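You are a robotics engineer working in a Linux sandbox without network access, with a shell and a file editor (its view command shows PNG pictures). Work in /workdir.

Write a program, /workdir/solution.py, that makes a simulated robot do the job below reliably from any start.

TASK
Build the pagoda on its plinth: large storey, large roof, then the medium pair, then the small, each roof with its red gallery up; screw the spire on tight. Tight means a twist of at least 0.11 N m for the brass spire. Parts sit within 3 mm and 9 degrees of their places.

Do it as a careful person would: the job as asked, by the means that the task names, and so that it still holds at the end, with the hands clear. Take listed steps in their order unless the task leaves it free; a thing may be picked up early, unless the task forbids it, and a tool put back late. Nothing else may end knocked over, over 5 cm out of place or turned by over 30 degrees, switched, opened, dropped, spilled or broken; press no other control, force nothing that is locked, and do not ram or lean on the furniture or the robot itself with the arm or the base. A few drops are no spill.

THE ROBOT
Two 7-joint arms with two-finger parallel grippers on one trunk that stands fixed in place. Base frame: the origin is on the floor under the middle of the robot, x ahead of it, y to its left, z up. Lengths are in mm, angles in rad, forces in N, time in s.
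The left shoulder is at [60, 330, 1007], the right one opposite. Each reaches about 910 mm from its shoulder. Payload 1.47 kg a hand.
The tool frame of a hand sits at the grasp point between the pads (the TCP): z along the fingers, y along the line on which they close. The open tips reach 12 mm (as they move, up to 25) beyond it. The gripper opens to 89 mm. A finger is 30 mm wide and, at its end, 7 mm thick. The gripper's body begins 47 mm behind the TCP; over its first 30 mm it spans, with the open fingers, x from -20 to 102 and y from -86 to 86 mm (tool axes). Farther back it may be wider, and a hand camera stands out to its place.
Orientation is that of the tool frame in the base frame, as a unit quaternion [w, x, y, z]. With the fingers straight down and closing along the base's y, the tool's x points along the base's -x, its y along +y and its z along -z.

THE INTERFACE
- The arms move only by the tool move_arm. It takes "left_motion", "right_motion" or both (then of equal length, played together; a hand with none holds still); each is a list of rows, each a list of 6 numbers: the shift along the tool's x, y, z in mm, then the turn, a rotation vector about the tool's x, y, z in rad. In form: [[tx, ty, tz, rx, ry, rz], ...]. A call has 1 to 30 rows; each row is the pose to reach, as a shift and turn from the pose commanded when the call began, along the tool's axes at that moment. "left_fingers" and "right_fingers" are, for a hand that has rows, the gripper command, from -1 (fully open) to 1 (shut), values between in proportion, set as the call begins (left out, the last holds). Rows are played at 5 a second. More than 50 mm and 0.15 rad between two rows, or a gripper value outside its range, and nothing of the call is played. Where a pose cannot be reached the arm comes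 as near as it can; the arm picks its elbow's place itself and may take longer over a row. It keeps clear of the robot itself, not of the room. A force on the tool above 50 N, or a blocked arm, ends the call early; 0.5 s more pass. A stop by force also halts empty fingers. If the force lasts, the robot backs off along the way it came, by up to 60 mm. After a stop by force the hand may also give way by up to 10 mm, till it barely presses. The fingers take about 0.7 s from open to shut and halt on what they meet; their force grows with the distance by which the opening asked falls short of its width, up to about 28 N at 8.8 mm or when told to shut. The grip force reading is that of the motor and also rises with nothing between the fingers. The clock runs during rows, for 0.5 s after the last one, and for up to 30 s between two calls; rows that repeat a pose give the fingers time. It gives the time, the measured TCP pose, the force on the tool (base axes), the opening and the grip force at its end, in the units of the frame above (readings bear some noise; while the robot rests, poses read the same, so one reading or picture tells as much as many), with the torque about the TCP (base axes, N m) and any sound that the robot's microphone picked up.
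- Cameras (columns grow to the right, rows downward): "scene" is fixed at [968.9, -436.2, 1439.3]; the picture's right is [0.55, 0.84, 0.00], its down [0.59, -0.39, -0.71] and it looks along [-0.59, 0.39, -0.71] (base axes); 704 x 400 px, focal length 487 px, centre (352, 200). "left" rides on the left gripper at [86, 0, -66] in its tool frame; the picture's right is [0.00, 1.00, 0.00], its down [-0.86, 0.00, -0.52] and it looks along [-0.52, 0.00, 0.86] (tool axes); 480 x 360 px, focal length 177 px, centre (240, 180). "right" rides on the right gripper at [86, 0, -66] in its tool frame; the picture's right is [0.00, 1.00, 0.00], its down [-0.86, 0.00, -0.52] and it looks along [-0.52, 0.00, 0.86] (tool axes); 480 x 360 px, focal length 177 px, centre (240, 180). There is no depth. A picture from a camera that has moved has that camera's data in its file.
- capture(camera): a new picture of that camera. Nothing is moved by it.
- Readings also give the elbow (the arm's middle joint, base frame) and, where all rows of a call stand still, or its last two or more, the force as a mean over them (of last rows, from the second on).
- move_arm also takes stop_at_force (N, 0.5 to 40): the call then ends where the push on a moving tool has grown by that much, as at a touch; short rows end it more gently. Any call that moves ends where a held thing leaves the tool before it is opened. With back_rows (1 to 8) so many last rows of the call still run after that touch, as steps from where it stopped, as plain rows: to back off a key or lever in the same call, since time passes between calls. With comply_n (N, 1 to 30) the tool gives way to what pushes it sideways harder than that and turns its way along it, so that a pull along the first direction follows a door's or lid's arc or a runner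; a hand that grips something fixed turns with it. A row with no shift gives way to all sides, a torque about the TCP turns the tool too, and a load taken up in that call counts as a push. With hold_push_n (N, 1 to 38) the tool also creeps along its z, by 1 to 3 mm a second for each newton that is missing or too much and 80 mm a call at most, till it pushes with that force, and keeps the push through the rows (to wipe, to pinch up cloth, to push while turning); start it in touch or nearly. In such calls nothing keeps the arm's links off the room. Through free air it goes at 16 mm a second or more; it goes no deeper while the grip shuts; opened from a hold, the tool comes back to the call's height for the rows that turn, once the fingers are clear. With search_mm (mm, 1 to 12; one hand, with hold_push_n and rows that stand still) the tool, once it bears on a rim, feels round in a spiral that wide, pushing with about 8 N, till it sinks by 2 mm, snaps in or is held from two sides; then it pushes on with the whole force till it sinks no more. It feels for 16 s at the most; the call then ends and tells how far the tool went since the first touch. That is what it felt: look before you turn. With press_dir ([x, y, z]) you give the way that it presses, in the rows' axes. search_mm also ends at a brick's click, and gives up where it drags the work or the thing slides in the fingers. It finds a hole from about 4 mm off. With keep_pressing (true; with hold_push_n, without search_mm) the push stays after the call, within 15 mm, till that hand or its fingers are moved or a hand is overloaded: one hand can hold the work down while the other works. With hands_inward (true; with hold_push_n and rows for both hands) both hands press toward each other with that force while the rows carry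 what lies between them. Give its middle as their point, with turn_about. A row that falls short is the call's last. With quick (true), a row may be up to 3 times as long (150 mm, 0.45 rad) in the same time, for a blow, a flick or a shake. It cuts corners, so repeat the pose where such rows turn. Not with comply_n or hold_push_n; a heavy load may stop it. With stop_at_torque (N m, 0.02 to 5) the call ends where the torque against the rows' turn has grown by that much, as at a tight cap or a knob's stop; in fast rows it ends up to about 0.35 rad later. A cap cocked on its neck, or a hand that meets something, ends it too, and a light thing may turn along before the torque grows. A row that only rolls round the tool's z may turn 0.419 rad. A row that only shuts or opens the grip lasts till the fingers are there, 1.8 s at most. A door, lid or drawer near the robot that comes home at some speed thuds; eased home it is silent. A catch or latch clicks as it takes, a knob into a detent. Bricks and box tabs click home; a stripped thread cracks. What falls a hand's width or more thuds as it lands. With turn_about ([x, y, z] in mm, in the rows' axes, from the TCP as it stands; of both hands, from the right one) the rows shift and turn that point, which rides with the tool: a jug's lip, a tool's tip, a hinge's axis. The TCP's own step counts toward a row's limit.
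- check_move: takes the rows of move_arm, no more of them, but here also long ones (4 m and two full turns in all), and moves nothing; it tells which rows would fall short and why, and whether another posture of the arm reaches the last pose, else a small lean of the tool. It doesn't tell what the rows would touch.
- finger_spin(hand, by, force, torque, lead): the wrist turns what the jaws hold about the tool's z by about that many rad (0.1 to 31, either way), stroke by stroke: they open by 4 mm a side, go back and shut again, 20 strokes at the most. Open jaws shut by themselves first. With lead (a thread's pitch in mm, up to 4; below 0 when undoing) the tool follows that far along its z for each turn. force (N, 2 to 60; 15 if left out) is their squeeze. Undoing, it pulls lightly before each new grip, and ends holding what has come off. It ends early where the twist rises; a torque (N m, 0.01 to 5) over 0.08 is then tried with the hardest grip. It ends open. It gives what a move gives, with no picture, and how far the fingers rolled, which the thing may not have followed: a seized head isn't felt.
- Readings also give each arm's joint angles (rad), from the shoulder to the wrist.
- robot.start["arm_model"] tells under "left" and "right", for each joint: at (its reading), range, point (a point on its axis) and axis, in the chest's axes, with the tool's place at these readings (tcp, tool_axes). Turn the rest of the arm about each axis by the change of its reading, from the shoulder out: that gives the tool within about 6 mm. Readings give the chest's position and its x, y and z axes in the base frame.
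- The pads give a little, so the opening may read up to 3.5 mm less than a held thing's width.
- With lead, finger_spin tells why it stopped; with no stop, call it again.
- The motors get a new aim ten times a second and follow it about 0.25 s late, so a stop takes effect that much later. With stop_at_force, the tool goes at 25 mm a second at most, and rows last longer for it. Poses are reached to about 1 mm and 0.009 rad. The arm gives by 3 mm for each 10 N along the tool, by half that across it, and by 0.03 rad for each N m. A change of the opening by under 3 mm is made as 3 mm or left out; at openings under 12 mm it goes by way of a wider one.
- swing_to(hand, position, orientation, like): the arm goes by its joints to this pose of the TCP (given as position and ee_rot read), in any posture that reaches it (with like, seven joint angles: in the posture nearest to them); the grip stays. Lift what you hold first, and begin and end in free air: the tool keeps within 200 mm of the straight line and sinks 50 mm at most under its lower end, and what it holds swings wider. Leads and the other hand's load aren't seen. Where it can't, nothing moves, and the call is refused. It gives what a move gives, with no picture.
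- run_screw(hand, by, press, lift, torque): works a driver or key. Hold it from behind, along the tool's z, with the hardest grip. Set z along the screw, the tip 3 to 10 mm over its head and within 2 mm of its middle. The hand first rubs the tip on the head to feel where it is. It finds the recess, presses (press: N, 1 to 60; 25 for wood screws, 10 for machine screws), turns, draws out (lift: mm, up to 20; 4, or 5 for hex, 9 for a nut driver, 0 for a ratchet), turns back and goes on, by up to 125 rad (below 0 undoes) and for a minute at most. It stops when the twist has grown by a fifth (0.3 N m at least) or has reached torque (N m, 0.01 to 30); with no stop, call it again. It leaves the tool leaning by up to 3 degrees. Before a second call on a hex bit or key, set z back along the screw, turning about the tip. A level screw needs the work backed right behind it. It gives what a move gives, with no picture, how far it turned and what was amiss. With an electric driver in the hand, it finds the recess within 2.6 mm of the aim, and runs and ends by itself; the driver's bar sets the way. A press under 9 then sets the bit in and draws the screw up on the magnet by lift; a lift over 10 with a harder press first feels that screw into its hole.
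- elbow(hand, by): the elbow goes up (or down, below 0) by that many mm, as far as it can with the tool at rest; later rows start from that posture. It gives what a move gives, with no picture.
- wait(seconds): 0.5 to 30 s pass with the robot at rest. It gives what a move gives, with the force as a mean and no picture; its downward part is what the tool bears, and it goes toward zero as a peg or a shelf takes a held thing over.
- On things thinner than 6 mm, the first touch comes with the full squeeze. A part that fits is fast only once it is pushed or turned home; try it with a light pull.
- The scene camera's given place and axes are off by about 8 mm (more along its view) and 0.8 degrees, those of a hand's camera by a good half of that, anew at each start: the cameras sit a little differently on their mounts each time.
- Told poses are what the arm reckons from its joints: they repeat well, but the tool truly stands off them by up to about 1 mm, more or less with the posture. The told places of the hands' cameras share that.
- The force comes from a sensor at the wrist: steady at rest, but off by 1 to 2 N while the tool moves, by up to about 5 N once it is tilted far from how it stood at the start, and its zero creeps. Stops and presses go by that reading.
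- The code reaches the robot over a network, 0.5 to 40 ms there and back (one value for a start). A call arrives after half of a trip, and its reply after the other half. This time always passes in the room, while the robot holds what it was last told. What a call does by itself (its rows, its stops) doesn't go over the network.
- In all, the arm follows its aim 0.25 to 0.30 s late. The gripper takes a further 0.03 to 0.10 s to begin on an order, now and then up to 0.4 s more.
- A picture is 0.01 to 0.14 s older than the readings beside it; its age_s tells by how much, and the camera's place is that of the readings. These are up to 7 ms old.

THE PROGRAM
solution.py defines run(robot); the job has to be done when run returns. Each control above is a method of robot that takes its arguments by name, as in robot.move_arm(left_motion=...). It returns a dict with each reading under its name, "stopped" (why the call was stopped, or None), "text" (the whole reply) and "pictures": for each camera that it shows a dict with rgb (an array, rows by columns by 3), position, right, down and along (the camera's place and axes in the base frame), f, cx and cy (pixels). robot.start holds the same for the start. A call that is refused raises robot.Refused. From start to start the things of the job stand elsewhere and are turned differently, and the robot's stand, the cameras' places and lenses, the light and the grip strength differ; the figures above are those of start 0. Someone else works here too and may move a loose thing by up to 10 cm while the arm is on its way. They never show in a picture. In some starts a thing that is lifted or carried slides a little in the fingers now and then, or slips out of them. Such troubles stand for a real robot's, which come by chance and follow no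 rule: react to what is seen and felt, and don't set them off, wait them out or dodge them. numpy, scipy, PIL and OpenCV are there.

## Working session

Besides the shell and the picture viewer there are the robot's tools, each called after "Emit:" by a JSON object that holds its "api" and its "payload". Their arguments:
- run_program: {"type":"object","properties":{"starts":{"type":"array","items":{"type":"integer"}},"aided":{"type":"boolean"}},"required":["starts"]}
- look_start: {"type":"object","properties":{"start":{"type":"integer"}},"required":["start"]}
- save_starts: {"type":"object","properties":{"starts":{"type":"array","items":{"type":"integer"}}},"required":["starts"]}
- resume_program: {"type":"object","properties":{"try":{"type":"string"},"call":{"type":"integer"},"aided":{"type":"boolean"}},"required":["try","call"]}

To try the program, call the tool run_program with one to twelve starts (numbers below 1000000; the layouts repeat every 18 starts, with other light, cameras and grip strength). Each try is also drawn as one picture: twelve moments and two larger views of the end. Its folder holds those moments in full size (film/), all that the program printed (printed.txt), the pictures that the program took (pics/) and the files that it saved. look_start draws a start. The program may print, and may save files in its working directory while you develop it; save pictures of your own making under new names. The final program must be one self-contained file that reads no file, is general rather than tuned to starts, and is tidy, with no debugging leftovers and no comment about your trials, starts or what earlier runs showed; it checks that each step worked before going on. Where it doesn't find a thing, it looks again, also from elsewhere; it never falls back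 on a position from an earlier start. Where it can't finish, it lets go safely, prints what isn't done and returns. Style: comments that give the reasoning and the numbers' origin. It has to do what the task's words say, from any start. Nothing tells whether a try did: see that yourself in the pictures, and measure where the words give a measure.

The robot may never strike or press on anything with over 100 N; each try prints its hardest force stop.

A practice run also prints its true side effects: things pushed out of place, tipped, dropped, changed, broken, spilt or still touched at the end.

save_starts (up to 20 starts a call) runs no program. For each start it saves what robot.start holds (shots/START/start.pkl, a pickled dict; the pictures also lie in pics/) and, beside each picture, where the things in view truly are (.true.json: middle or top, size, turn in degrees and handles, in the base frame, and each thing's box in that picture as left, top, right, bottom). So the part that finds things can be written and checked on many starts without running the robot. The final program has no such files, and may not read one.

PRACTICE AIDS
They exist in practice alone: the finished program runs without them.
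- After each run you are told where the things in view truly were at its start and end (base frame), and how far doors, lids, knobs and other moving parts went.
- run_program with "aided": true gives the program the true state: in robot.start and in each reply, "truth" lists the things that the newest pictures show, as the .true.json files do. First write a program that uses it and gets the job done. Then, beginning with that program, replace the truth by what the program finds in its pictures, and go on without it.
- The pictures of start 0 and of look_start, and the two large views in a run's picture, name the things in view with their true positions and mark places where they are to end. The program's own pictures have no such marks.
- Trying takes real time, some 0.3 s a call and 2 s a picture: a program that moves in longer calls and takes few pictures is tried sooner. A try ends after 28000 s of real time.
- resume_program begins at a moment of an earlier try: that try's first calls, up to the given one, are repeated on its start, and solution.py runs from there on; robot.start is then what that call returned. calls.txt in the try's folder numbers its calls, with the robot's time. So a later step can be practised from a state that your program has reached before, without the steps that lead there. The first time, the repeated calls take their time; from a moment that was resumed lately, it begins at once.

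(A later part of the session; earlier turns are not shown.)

View /workdir/runs/021_start42/film.png

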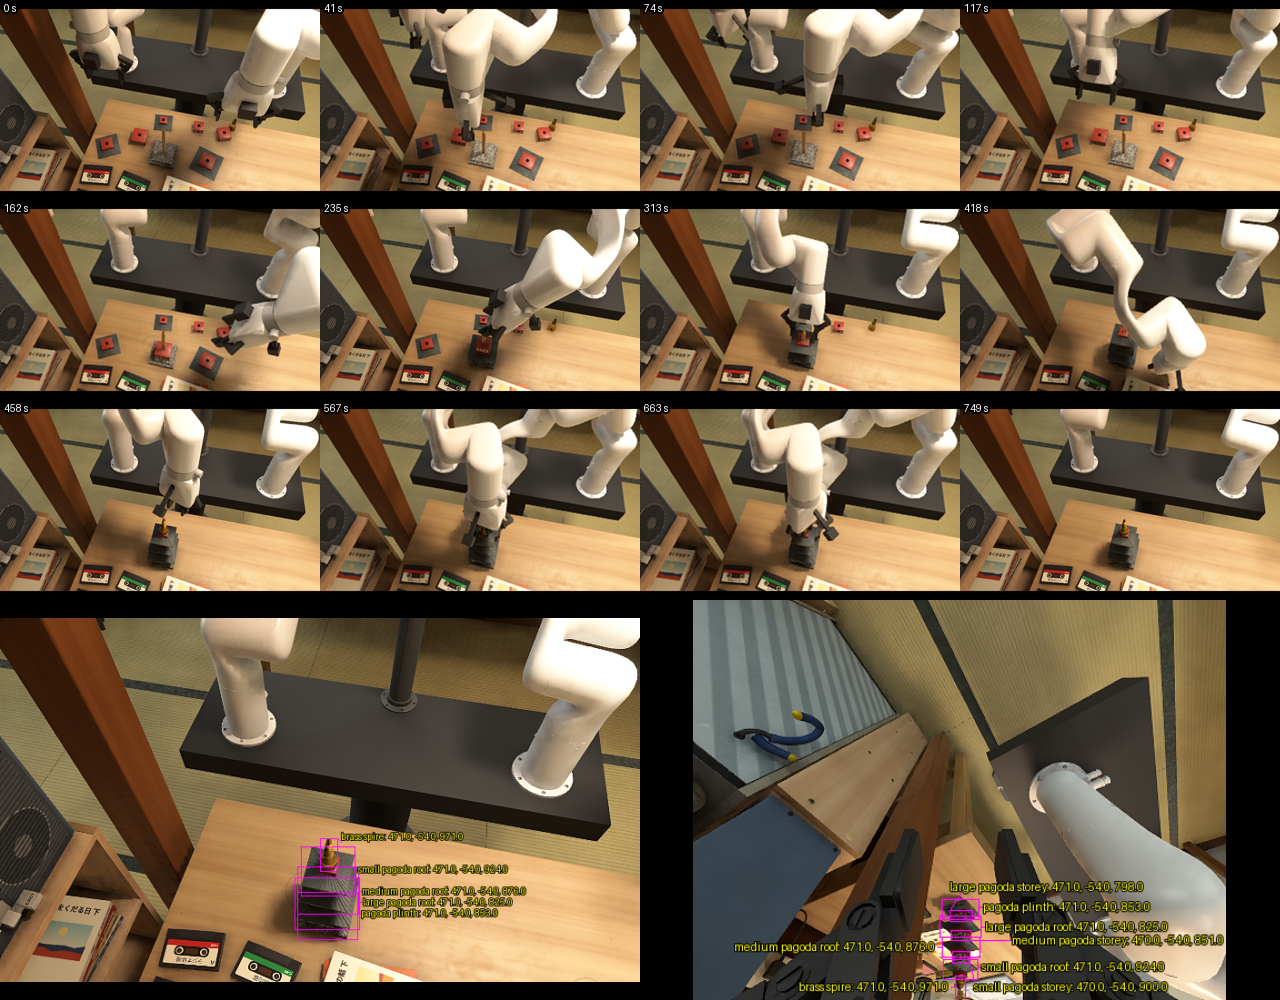

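```bash
cd /workdir && ls && wc -l src/*.py && cat build.sh
```

```text
__pycache__
build.sh
dev
pics
runs
shots
solution.py
src
start0
survey.py
   73 src/a_base.py
  165 src/b_arm.py
  233 src/c1_shapes.py
  379 src/c2_vision.py
  148 src/d_plan.py
  151 src/e_grasps.py
  224 src/f_bench.py
  236 src/g_stack.py
  170 src/h_screw.py
   73 src/i_job.py
   80 src/z_dbg.py
 1932 total
#!/bin/sh
# ./build.sh -> debug build; ./build.sh final -> tidy build
cd /workdir
if [ "$1" = final ]; then cat src/[a-y]*.py | grep -v '#DBG' > solution.py; else cat src/*.py > solution.py; fi
python3 -m py_compile solution.py; wc -l solution.py
```

```bash
cd /workdir && cat src/a_base.py src/b_arm.py
```

```text
"""Build the pagoda on its plinth and screw the spire on."""
import contextlib
import itertools
import math

import cv2
import numpy as np
from scipy.linalg import block_diag
from scipy.optimize import linear_sum_assignment
from scipy.spatial.transform import Rotation

TABLE_Z = 760.0
POST_TOP = 185.0
X, Y, Z = np.eye(3)
DEG = math.pi / 180
RANDOM = np.random.default_rng(0)


def frame(position=(0, 0, 0), rotvec=(0, 0, 0)):
    """A pose as a 4 x 4 matrix."""
    pose = np.eye(4)
    pose[:3, :3] = cv2.Rodrigues(np.asarray(rotvec, float))[0]
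    pose[:3, 3] = position
    return pose


def turn(rotvec):
    return frame(rotvec=rotvec)


def shifted(pose, by):
    """The pose, moved along the base axes."""
    return frame(by) @ pose


def apply(pose, points):
    return np.asarray(points, float) @ pose[:3, :3].T + pose[:3, 3]


def between(a, b):
    """Shift and rotation vector that lead from pose a to pose b, in a's axes."""
    step = np.linalg.inv(a) @ b
    return np.r_[step[:3, 3], Rotation.from_matrix(step[:3, :3]).as_rotvec()]


def norm(v):
    return np.linalg.norm(v, axis=-1)


def tool(heading, tilt):
    """Fingers down, then tilted to point along the heading; the camera trails."""
    return turn(heading * Z) @ turn((math.pi - tilt) * Y)


def tip_reach(opening):
    """How far the finger tips reach beyond the TCP: they swing on 55 mm links."""
    return math.sqrt(55 ** 2 - (opening / 2 - 8.7) ** 2) - 29.9


class Trouble(Exception):
    """A step did not work out."""


class NoWay(Trouble):
    """The planner has found no route."""


class Lost(Trouble):
    """A thing is not where it should be."""

    def __init__(self, thing):
        super().__init__(f"the {thing.name} is not where it should be")


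FULL_OPENING = 88.7


class Arm:
    """One arm: its readings, its kinematics and its moves."""

    def __init__(self, robot, side, readings):
        self.robot, self.side, self.readings = robot, side, readings
        model = robot.start["arm_model"][side]
        self.zero, self.limits, self.points, self.axes = (
            np.array(model[key], float) for key in ("at", "range", "point", "axis"))
        self.axes /= norm(self.axes)[:, None]
        self.tcp = frame(model["tcp"], Rotation.from_matrix(
            np.transpose(model["tool_axes"])).as_rotvec())
        self.chest = frame(robot.start["chest position"])
        self.shoulder = apply(self.chest, self.points[0])
        self.way_out = []  # poses that lead from the work back into free air

    def read(self, name):
        return np.array(self.readings[f"{self.side}_{name}"], float)

    @property
    def pose(self):
        rotation = Rotation.from_quat(np.roll(self.read("ee_rot"), -1))
        return frame(self.read("position"), rotation.as_rotvec())

    @property
    def joints(self):
        return self.read("joint angles")

    @property
    def opening(self):
        return float(self.read("width"))

    @property
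    def load(self):
        """The force along the tool's axes, and the twist against a roll about its z."""
        axes = self.pose[:3, :3]
        return np.r_[self.read("contact_force") @ axes, -self.read("torque") @ axes[:, 2]]

    def call(self, control, **arguments):
        """Use one of the robot's controls; returns why it stopped early, or None."""
        try:
            reply = getattr(self.robot, control)(**arguments)
        except self.robot.Refused as refusal:
            raise Trouble(f"the robot refused a move ({refusal})") from refusal
        self.readings.update(reply)
        return reply["stopped"]

    def forward(self, joints):
        """Tool poses, joint places and joint axes for many postures at once."""
        pose = np.tile(self.chest, (len(joints), 1, 1))
        places, axes = [], []
        for point, axis, angle in zip(self.points, self.axes, (joints - self.zero).T):
            places.append(pose[:, :3, :3] @ point + pose[:, :3, 3])
            axes.append(pose[:, :3, :3] @ axis)
            step = np.tile(np.eye(4), (len(joints), 1, 1))
            step[:, :3, :3] = Rotation.from_rotvec(angle[:, None] * axis).as_matrix()
            step[:, :3, 3] = point - step[:, :3, :3] @ point
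            pose = pose @ step
        return pose @ self.tcp, np.stack(places, 1), np.stack(axes, 1)

    def step_toward(self, joints, goals):
        """The least joint motion toward the goals, which is how the arm plays rows."""
        pose, places, axes = self.forward(joints)
        twist = goals[:, :3, :3] @ pose[:, :3, :3].transpose(0, 2, 1)
        error = np.c_[(goals - pose)[:, :3, 3] / 1000,
                      Rotation.from_matrix(twist).as_rotvec()]
        lever = (pose[:, None, :3, 3] - places) / 1000
        columns = np.concatenate([np.cross(axes, lever), axes], 2)
        gram = columns.transpose(0, 2, 1) @ columns + 1e-4 * np.eye(6)
        change = (columns @ np.linalg.solve(gram, error[..., None]))[..., 0]
        change /= np.maximum(1, np.abs(change).max(1, keepdims=True) / 0.5)
        return joints + change, norm(error)

    def postures(self, goals):
        """For each goal one elbow-up posture, from a random lean of the upper arm."""
        count = len(goals)
        sign = self.axes[0, 2]
        away = goals[:, :3, 3] - 200 * goals[:, :3, 2] - self.shoulder
        bearing = np.arctan2(away[:, 1], away[:, 0])
        joints = np.tile([0, 0, 0, 1.7, 0, 1.0, 0], (count, 1))
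        joints[:, 1] = RANDOM.uniform(-1.0, 1.0, count)
        joints[:, 2] = RANDOM.uniform(-1.8, 1.8, count)
        joints[:, 0] = sign * bearing - joints[:, 2]
        pose, _, axes = self.forward(joints)
        joints[:, 6] = np.arctan2(
            (np.cross(pose[:, :3, 1], goals[:, :3, 1]) * axes[:, 6]).sum(1),
            (pose[:, :3, 1] * goals[:, :3, 1]).sum(1))
        for _ in range(14):
            joints, _ = self.step_toward(joints, goals)
        return (joints + math.pi) % (2 * math.pi) - math.pi

    def move(self, *goals, step=35.0, rest=0, opening=None, **options):
        """Go straight from goal to goal, step mm a row; returns why it stopped early."""
        poses, last = [], self.pose
        for goal in goals:
            way = between(last, goal)
            rows = max(1, math.ceil(max(norm(way[:3]) / step, norm(way[3:]) / 0.12)))
            poses += [last @ frame(way[:3] * k / rows, way[3:] * k / rows)
                      for k in range(1, rows + 1)]
            last = goal
        poses += [last] * rest
        if opening is not None:
            options[self.side + "_fingers"] = float(np.clip(1 - 2 * opening / FULL_OPENING, -1, 1))
        for first in range(0, len(poses), 24):
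            options[self.side + "_motion"] = [
                between(self.pose, pose).tolist() for pose in poses[first:first + 24]]
            stopped = self.call("move_arm", **options)
            if stopped:
                return stopped
        return None

    def go(self, *goals, **options):
        """A move that nothing should stop."""
        stopped = self.move(*goals, **options)
        if stopped:
            raise Trouble(f"a move was {stopped}")
        short = between(self.pose, goals[-1])
        if norm(short[:3]) > 6 or norm(short[3:]) > 0.06:  # six times the arm's usual error
            raise Trouble("a pose is out of reach")

    def withdraw(self):
        if self.way_out:
            self.move(*self.way_out, step=15, rest=1)
        self.way_out = []

    def roll(self, angle, step, shift=(0, 0, 0), **options):
        """Turn about the tool's z, step rad a row, shifting along the tool's axes on the way."""
        count = max(1, math.ceil(abs(angle) / step))
        rows = np.linspace(0, [*shift, 0, 0, angle], count + 1)[1:].tolist()
        return self.call("move_arm", **{self.side + "_motion": rows}, **options)

    def set_fingers(self, opening):
        self.move(self.pose, opening=opening, rest=1)

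    def swing(self, joints):
        pose = self.forward(joints[None])[0][0]
        quaternion = np.roll(Rotation.from_matrix(pose[:3, :3]).as_quat(), 1)
        return self.call("swing_to", hand=self.side, position=pose[:3, 3].tolist(),
                         orientation=quaternion.tolist(), like=joints.tolist())

    def spheres(self, joints, opening):
        """Centres and radii of balls that cover fingers, hand and arm, in this order."""
        pose, places, axes = self.forward(joints)
        pad, tip = opening / 2, tip_reach(opening)
        hand = [(x, side * (pad + 4), tip - back, 5 + back / 8)
                for x in (-10, 0, 10) for side in (-1, 1) for back in (5, 20)]
        for side in (-1, 1):
            hand += [(0, side * (pad + 12), tip - 42, 17),
                     (0, side * (50 + pad / 2), -35 - pad * 0.7, 15), (0, side * 24, -76, 35)]
        hand += [(-44, 0, -99, 27), (93, 0, -78, 19)]
        hand += [(0, 0, z, 50) for z in (-120, -165, -210, -255)]
        hand = np.array(hand, float)
        centres = hand[:, :3] @ pose[:, :3, :3].transpose(0, 2, 1) + pose[:, None, :3, 3]
        elbow, wrist = places[:, 3], places[:, 5]
        back = axes[:, 4] * np.sign(((elbow - wrist) * axes[:, 4]).sum(1, keepdims=True))
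        outward = axes[:, 5] * np.sign(self.shoulder[1])
        links = [(0, 0, 48), (0, 62, 44), (50, 62, 44), (100, 50, 44), (150, 20, 48),
                 (200, 0, 50), (250, 0, 52), (300, 0, 55)]
        arm = [wrist + along * back + aside * outward for along, aside, _ in links] + [elbow]
        radii = np.r_[hand[:, 3], [radius for *_, radius in links], 85]
        return np.concatenate([centres, np.stack(arm, 1)], 1), radii
```

```bash
cd /workdir && cat src/d_plan.py
```

```text
FINGER_BALLS, HAND_BALLS = 12, 24


def gaps(centres, radii, boxes):
    """Distance of each ball from the nearest of the boxes (pose, half sizes)."""
    gap = np.full(centres.shape[:-1], 1e3)
    for pose, half in boxes:
        outside = np.abs((centres - pose[:3, 3]) @ pose[:3, :3]) - half
        gap = np.minimum(gap, norm(np.maximum(outside, 0)))
    return gap - radii


class Planner:
    """Chooses the arm, its posture and one of several routes for the tool."""

    def __init__(self, arms, corner):
        self.arms = arms
        self.active = arms[0]
        self.loose, self.pagoda = [], []
        self.variety = 0  # after a mishap, chance helps to choose another route
        self.room = [(frame([corner[0] + 115, corner[1] - 262, 1000]), [48, 200, 1000]),
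                     (frame([corner[0] + 620, corner[1] - 225, 460]), [400, 200, 460]),
                     (frame([corner[0] + 620, corner[1] - 310, 650]), [400, 200, 650])]

    def other(self, arm):
        return next(one for one in self.arms if one is not arm)

    def strain(self, arm, joints, opening, at_pagoda=False):
        """0 for a posture with room to spare, 1 or more for one that is ruled out."""
        centres, radii = arm.spheres(joints, opening)
        links = slice(HAND_BALLS, None)
        things = gaps(centres, radii, self.loose + self.pagoda)
        near = gaps(centres, radii, self.loose) if at_pagoda else things
        other = self.other(arm)
        balls, sizes = other.spheres(other.joints[None], other.opening)
        body = slice(FINGER_BALLS, None)
        apart = norm(centres[:, body, None] - balls[0, body]) - radii[body, None] - sizes[body]
        heights = centres[..., 2] - radii - TABLE_Z
        margins = (  # value, least allowed, comfortable
            (gaps(centres, radii, self.room).min(1), 10, 60),
            (near[:, :FINGER_BALLS].min(1), 0.5, 6),
            (near[:, FINGER_BALLS:HAND_BALLS].min(1), 3, 15),
            (things[:, links].min(1), 20, 60),
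            (heights[:, body].min(1), 2, 8),
            (heights[:, links].min(1), 60, 120),
            (apart.min((1, 2)), 20, 60),
            (np.minimum(joints - arm.limits[:, 0], arm.limits[:, 1] - joints).min(1), 0.08, 0.35),
            (joints[:, 3], 0.52, 1.0))
        return np.max([np.maximum(0, (fine - value) / (fine - least))
                       for value, least, fine in margins], axis=0)

    def rate(self, arm, routes, opening, pagoda_from):
        """Play each route from several postures; returns routes, postures and costs."""
        routes = np.array(routes)
        index = np.repeat(np.arange(len(routes)), 20)
        first = joints = arm.postures(routes[index, 0])
        worst, travel = np.zeros((2, len(index)))
        for leg in range(routes.shape[1] - 1):
            ways = np.array([between(route[leg], route[leg + 1]) for route in routes])
            steps = 1 + int(max(norm(ways[:, :3]).max() / 25, norm(ways[:, 3:]).max() / 0.15))
            for share in np.arange(1, steps + 1) / steps:
                if not len(index):
                    return index, first, worst
                goals = np.array([route[leg] @ frame(way[:3] * share, way[3:] * share)
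                                  for route, way in zip(routes, ways)])[index]
                before = joints
                for _ in range(3):
                    joints, error = arm.step_toward(joints, goals)
                change = np.abs(joints - before).max(1)
                worst = np.maximum(worst, self.strain(arm, joints, opening, leg >= pagoda_from))
                keep = (worst < 1) & (error < 0.003) & (change < 0.45)
                index, first, joints, worst, travel = (
                    values[keep] for values in (index, first, joints, worst, travel + change))
        return index, first, 4 * worst ** 2 + 0.1 * travel

    def swing_path(self, arm, goal):
        """Postures that lead the empty hand to the goal posture through free air."""
        start = arm.joints
        ends = arm.forward(np.array([start, goal]))[0][:, 2, 3]
        allowed = max(1.0, self.strain(arm, start[None], arm.opening)[0] + 0.05)
        share = np.linspace(0, 1, 41)[:, None]
        best = None
        for spread in [0] + [0.25] * 25 + [0.6] * 40:
            bow = RANDOM.normal(0, spread, 7)
            path = start + share * (goal - start) + np.sin(math.pi * share) * bow
            worst = self.strain(arm, path, arm.opening).max()
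            lowest = arm.forward(path)[0][:, 2, 3].min()
            cost = 4 * worst ** 2 + 0.5 * norm(bow)
            if worst < allowed and lowest > min(ends.min(), TABLE_Z + POST_TOP + 45) - 10:
                if best is None or cost < best[0]:
                    best = cost, path
                if cost < 0.5:
                    break
        return None if best is None else best[1]

    def swing(self, arm, goal):
        path = self.swing_path(arm, goal)
        if path is None:
            return False
        length = (np.abs(np.diff(path, axis=0)).sum(0) * [1, 1, 1, 1, 1, 1, 0.3]).max()
        stops = np.linspace(0, len(path) - 1, 2 + int(length / 0.5))[1:].astype(int)
        try:
            return not any(arm.swing(path[stop]) for stop in stops)
        except Trouble:
            log('refused', traceback.format_exc()[-200:])  #DBG
            return False

    def options(self, arm, routes, penalties, opening, pagoda_from=math.inf):
        """The arm's six best choices as (cost, arm, route's number, first posture)."""
        index, first, cost = self.rate(arm, routes, opening, pagoda_from)
        penalties = penalties + RANDOM.uniform(0, 0.4 * self.variety, len(routes))
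        cost = cost + penalties[index] + 0.06 * norm(first - arm.joints)
        return [(cost[k], arm, index[k], first[k]) for k in np.argsort(cost)[:6]]

    def take(self, options):
        for cost, arm, choice, joints in sorted(options, key=lambda option: option[0]):
            log('  plan', arm.side, choice, round(cost, 2), joints.round(2))  #DBG
            if self.swing(arm, joints):
                return arm, choice
        raise NoWay("no arm has a clear way")

    def park(self, arm):
        """Fold the arm in front of its shoulder, as far outward as there is room for."""
        outward = np.sign(arm.shoulder[1])
        choices = list(itertools.product((0, 20, 40, 60), range(0, 360, 60)))
        routes = [[frame(arm.shoulder, outward * bearing * DEG * Z) @ frame([250, 0, 70])
                   @ tool(heading * DEG, 0)] * 2 for bearing, heading in choices]
        self.take(self.options(arm, routes, [abs(bearing - 40) / 20 for bearing, _ in choices],
                               arm.opening))

    def retire(self, arm):
        """Take the open hand away from the work and, if there is a way, park it."""
        arm.withdraw()
        with contextlib.suppress(NoWay):
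            self.park(arm)

    def begin(self, routes, penalties, opening, pagoda_from=math.inf):
        """Bring the best arm to the start of the best route; returns both."""
        options = self.options(self.active, routes, penalties, opening, pagoda_from)
        if not options or options[0][0] > 3:  # cramped: see whether the other arm does better
            self.park(self.active)
            options = [option for arm in self.arms
                       for option in self.options(arm, routes, penalties, opening, pagoda_from)]
        self.active, choice = self.take(options)
        return self.active, choice
```

```bash
cd /workdir && cat src/c1_shapes.py
```

```text
# ---- The things. Sizes in mm, measured in close pictures and between the fingers.

RED, TILE, STONE, BRASS, WINDOW, WOOD = range(6)
HOLE = 10.3  # the post is 10 square
BEVEL = 0.4  # rounded edges make a block look this much narrower


def spaced(length, pitch, least=1):
    """Shares from 0 to 1 that divide a length evenly, ends left out."""
    count = max(least, round(length / pitch))
    return (np.arange(count)[:, None] + 0.5) / count


class Shape:
    """What a thing looks like: painted spots, points on its edges, and solids that hide."""

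    def __init__(self):
        self.solids = []  # planes of convex bodies: normal, offset
        self.spots = np.zeros((0, 7))  # place, normal times area, paint
        self.edges = np.zeros((0, 13))  # place, tangent, both faces' normals, outline only

    def edge(self, a, b, normal, other, outline=False):
        length = norm(b - a)
        rest = np.r_[(b - a) / length, normal, other, outline]
        places = a + spaced(length, 3) * (b - a)
        self.edges = np.r_[self.edges, np.c_[places, np.tile(rest, (len(places), 1))]]

    def face(self, corners, normal, paint, pitch):
        a, b, c, d = corners
        for up in spaced(norm(c + d - a - b) / 2, pitch):
            left, right = a + up * (d - a), b + up * (c - b)
            places = left + spaced(norm(right - left), pitch) * (right - left)
            rest = np.r_[normal * pitch * norm(right - left) / len(places), paint]
            self.spots = np.r_[self.spots, np.c_[places, np.tile(rest, (len(places), 1))]]

    def outline(self, corners, normal, paint=None):
        """A figure drawn on a face, and the paint inside it."""
        for a, b in zip(corners, np.roll(corners, -1, 0)):
            self.edge(a, b, normal, normal)
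        places = self.spots[:, :3]
        inside = ((places > corners.min(0) - 0.1) & (places < corners.max(0) + 0.1)).all(1)
        if paint is not None:
            self.spots[inside, 6] = paint

    def block(self, low, high, paint, sides=4, rims=(0, 1)):
        """An upright frustum between two (width, height); with many sides it is round."""
        rings = polygon(*low, sides), polygon(*high, sides)
        normals = np.cross(np.roll(rings[0], -1, 0) - rings[0], rings[1] - rings[0])
        normals /= norm(normals)[:, None]
        self.solids.append(np.r_[np.c_[normals, (normals * rings[0]).sum(1)],
                                 [[0, 0, -1, -low[1]], [0, 0, 1, high[1]]]])
        pitch = 3 + low[0] / 20
        for k, normal in enumerate(normals):
            (a, b), (d, c) = (ring[[k, (k + 1) % sides]] for ring in rings)
            self.edge(a, d, normal, normals[k - 1], sides > 4)
            if 0 in rims:
                self.edge(a, b, normal, -Z)
            if 1 in rims:
                self.edge(d, c, normal, Z)
            if paint != WOOD:
                self.face((a, b, c, d), normal, paint, pitch)
                self.face((a, b, a * Z, a * Z), -Z, paint, pitch)
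                self.face((d, c, d * Z, d * Z), Z, paint, pitch)

    def add(self, other, height):
        """Put another shape on top, and forget what is then buried."""
        self.solids += [np.c_[planes[:, :3], planes[:, 3] + height * planes[:, 2]]
                        for planes in other.solids]
        self.spots = np.r_[self.spots, other.spots + height * np.eye(7)[2]]
        self.edges = np.r_[self.edges, other.edges + height * np.eye(13)[2]]
        outside = self.spots[:, :3] + 0.5 * self.spots[:, 3:6] / norm(self.spots[:, 3:6])[:, None]
        self.spots = self.spots[~hidden(outside, outside, self.solids)]
        self.edges = self.edges[~hidden(self.edges[:, :3], self.edges[:, :3], self.solids)]
        return self


def polygon(width, height, sides):
    angles = (np.arange(sides) - 0.5) * 2 * math.pi / sides
    radius = width / 2 / math.cos(math.pi / sides)
    return np.c_[radius * np.cos(angles), radius * np.sin(angles), np.full(sides, height)]


def box(low, high):
    return np.c_[np.r_[np.eye(3), -np.eye(3)], np.r_[high, np.negative(low)]]


def hidden(points, eye, solids, grow=-0.2):
    """Which points have a solid between them and the eye?"""
    result = np.zeros(len(points), bool)
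    for planes in solids:
        height = points @ planes[:, :3].T - planes[:, 3] - grow
        slope = (eye - points) @ planes[:, :3].T + 1e-9
        crossing = -height / slope
        enter = np.where(slope < 0, crossing, 0).max(1, initial=0)
        result |= enter < np.where(slope > 0, crossing, 1).min(1, initial=1)
    return result


def storey_shape(width, height, windows, window, pane):
    """A red block; on each side windows at these places, with frame and pane of these sizes."""
    shape = Shape()
    shape.block((width - BEVEL, BEVEL), (width - BEVEL, height), RED)
    shape.outline(polygon(HOLE, height, 4), Z)
    shape.outline(polygon(HOLE, 0, 4), -Z)
    for side in (turn(k * 90 * DEG * Z) for k in range(4)):
        for middle, size in itertools.product(windows, (window, pane)):
            corners = polygon(1, 0, 4)[:, [2, 0, 1]] * (0, *size)
            corners += ((width - BEVEL) / 2, middle, height / 2)
            shape.outline(apply(side, corners), side[:3, 0], WINDOW)
    return shape


def roof_shape(width, gallery):
    shape = Shape()
    shape.block((width, 0), (width, 3), TILE)
    shape.block((width, 3), (gallery - 2, 12.2), TILE, rims=())
    shape.block((gallery - BEVEL, 12.2), (gallery - BEVEL / 2, 23), RED)
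    shape.outline(polygon(HOLE, 23, 4), Z)
    shape.outline(polygon(HOLE, 0, 4), -Z)
    return Shape().add(shape, 0)


def plinth_shape():
    shape = Shape()
    shape.block((87.6, 0), (87.6, 12), STONE)
    shape.block((69.3, 12), (69.3, 22), STONE)
    shape.block((10, 22), (10, 162), WOOD, rims=())
    shape.block((10, 162), (6.6, 172), WOOD, rims=(1,))
    shape.block((6, 172), (6, 183), BRASS, 16, rims=())
    shape.block((6, 183), (3.5, POST_TOP), BRASS, 16, rims=(1,))
    return Shape().add(shape, 0)


def spire_shape():
    shape = Shape()
    shape.block((25.2, 0), (25.2, 14), BRASS, 20)
    shape.outline(polygon(6.6, 0, 12), -Z)
    for low, high in (((23, 14), (15, 21)), ((15, 21), (5, 24)), ((14.5, 26), (9, 55)),
                      ((4, 61), (7.5, 65)), ((7.5, 65), (2, 71))):
        shape.block(low, high, BRASS, 12, rims=())
    return Shape().add(shape, 0)


class Estimate:
    """A pose and its uncertainty: shift and turn along the axes that it is given in."""

    def __init__(self, pose, doubt):
        self.set(pose, doubt)

    def set(self, pose, doubt):
        self.pose, self.covariance = pose, np.diag(np.square(doubt))


class Thing(Estimate):
    """A part. Its pose is in the base frame or, while it is held, in the holder's tool frame."""

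    def __init__(self, name, shape, width, height, grip, paint, rests):
        super().__init__(None, np.ones(6))
        self.name, self.kind, self.shape, self.paint = name, name.split()[-1], shape, paint
        self.width, self.height, self.grip = width, height, grip
        self.holder = None
        self.on_post = False
        self.tumbled = False  # it may have fallen, and lie in any way
        # The ways it can lie on the table: tipped about its y, its bulk over the origin.
        self.rests = []
        bulk = np.average(shape.spots[:, :3], 0, norm(shape.spots[:, 3:6]))
        for tipped in (turn(angle * DEG * Y) @ frame(-bulk) for angle in rests):
            lowest = apply(tipped, shape.edges[:, :3])[:, 2].min()
            self.rests.append(shifted(tipped, (TABLE_Z - lowest) * Z))

    def rest_near(self, pose):
        return min(self.rests, key=lambda rest: abs(rest[2, 2] - pose[2, 2]))

    def levelled(self, pose):
        """The pose, put exactly into the nearest of the ways in which the thing rests."""
        rest = self.rest_near(pose)
        twist = pose[:3, :3] @ rest[:3, :3].T
        level = turn(math.atan2(twist[1, 0], twist[0, 0]) * Z) @ rest
        level[:2, 3] = pose[:2, 3]
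        return level

    def settle(self):
        """Level the pose, unless it is clearly propped up: pictures tell 1 mm and 2 degrees."""
        if self.kind == "spire" and self.pose[2, 2] < 0.7:  # it is round: let its y lie level
            self.pose = self.pose @ turn(math.atan2(-self.pose[2, 1], -self.pose[2, 0]) * Z)
        level = self.levelled(self.pose)
        off = between(level, self.pose)
        if norm(off[:3]) < 4 and norm(off[3:]) < 6 * DEG:
            self.pose = level

    def span(self, grasp):
        """How wide it is between the pads of a tool at this pose in its frame."""
        if abs(grasp[2, 1]) > 0.7:
            return self.height
        return self.width if self.overturned else self.grip

    @property
    def overturned(self):
        """Whether it is a storey on its side or a roof on its gallery."""
        up = self.pose[2, 2]
        return {"storey": abs(up) < 0.7, "roof": up < 0}.get(self.kind, False)

    @property
    def middle(self):
        return apply(self.pose, self.height / 2 * Z)

    @property
    def bounds(self):
        return (self.pose @ frame(self.height / 2 * Z),
                np.array([self.width, self.width, self.height]) / 2)


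def make_things():
    """The plinth, the six parts in their order, and the spire."""
    def storey(size, width, height, *windows):
        return Thing(size + " storey", storey_shape(width, height, *windows),
                     width, height, width, RED, (0, 90))

    def roof(size, width, gallery):
        leaning = 180 - math.atan2(21, (width - gallery) / 2) / DEG
        return Thing(size + " roof", roof_shape(width, gallery),
                     width, 23, gallery, RED, (0, 180, leaning))

    return [Thing("plinth", plinth_shape(), 88, 22, 0, STONE, (0,)),
            storey("large", 52, 32, (-15.6, 0, 15.6), (10.5, 21.3), (6.8, 12)),
            roof("large", 92, 48),
            storey("medium", 44, 28, (-9.9, 9.9), (15.5, 18.8), (8.7, 10.5)),
            roof("medium", 80, 40),
            storey("small", 36, 25, (0,), (28.7, 16.4), (14.3, 9.4)),
            roof("small", 68, 28),
            Thing("spire", spire_shape(), 26, 70, 25.3, BRASS, (99, 0))]
```

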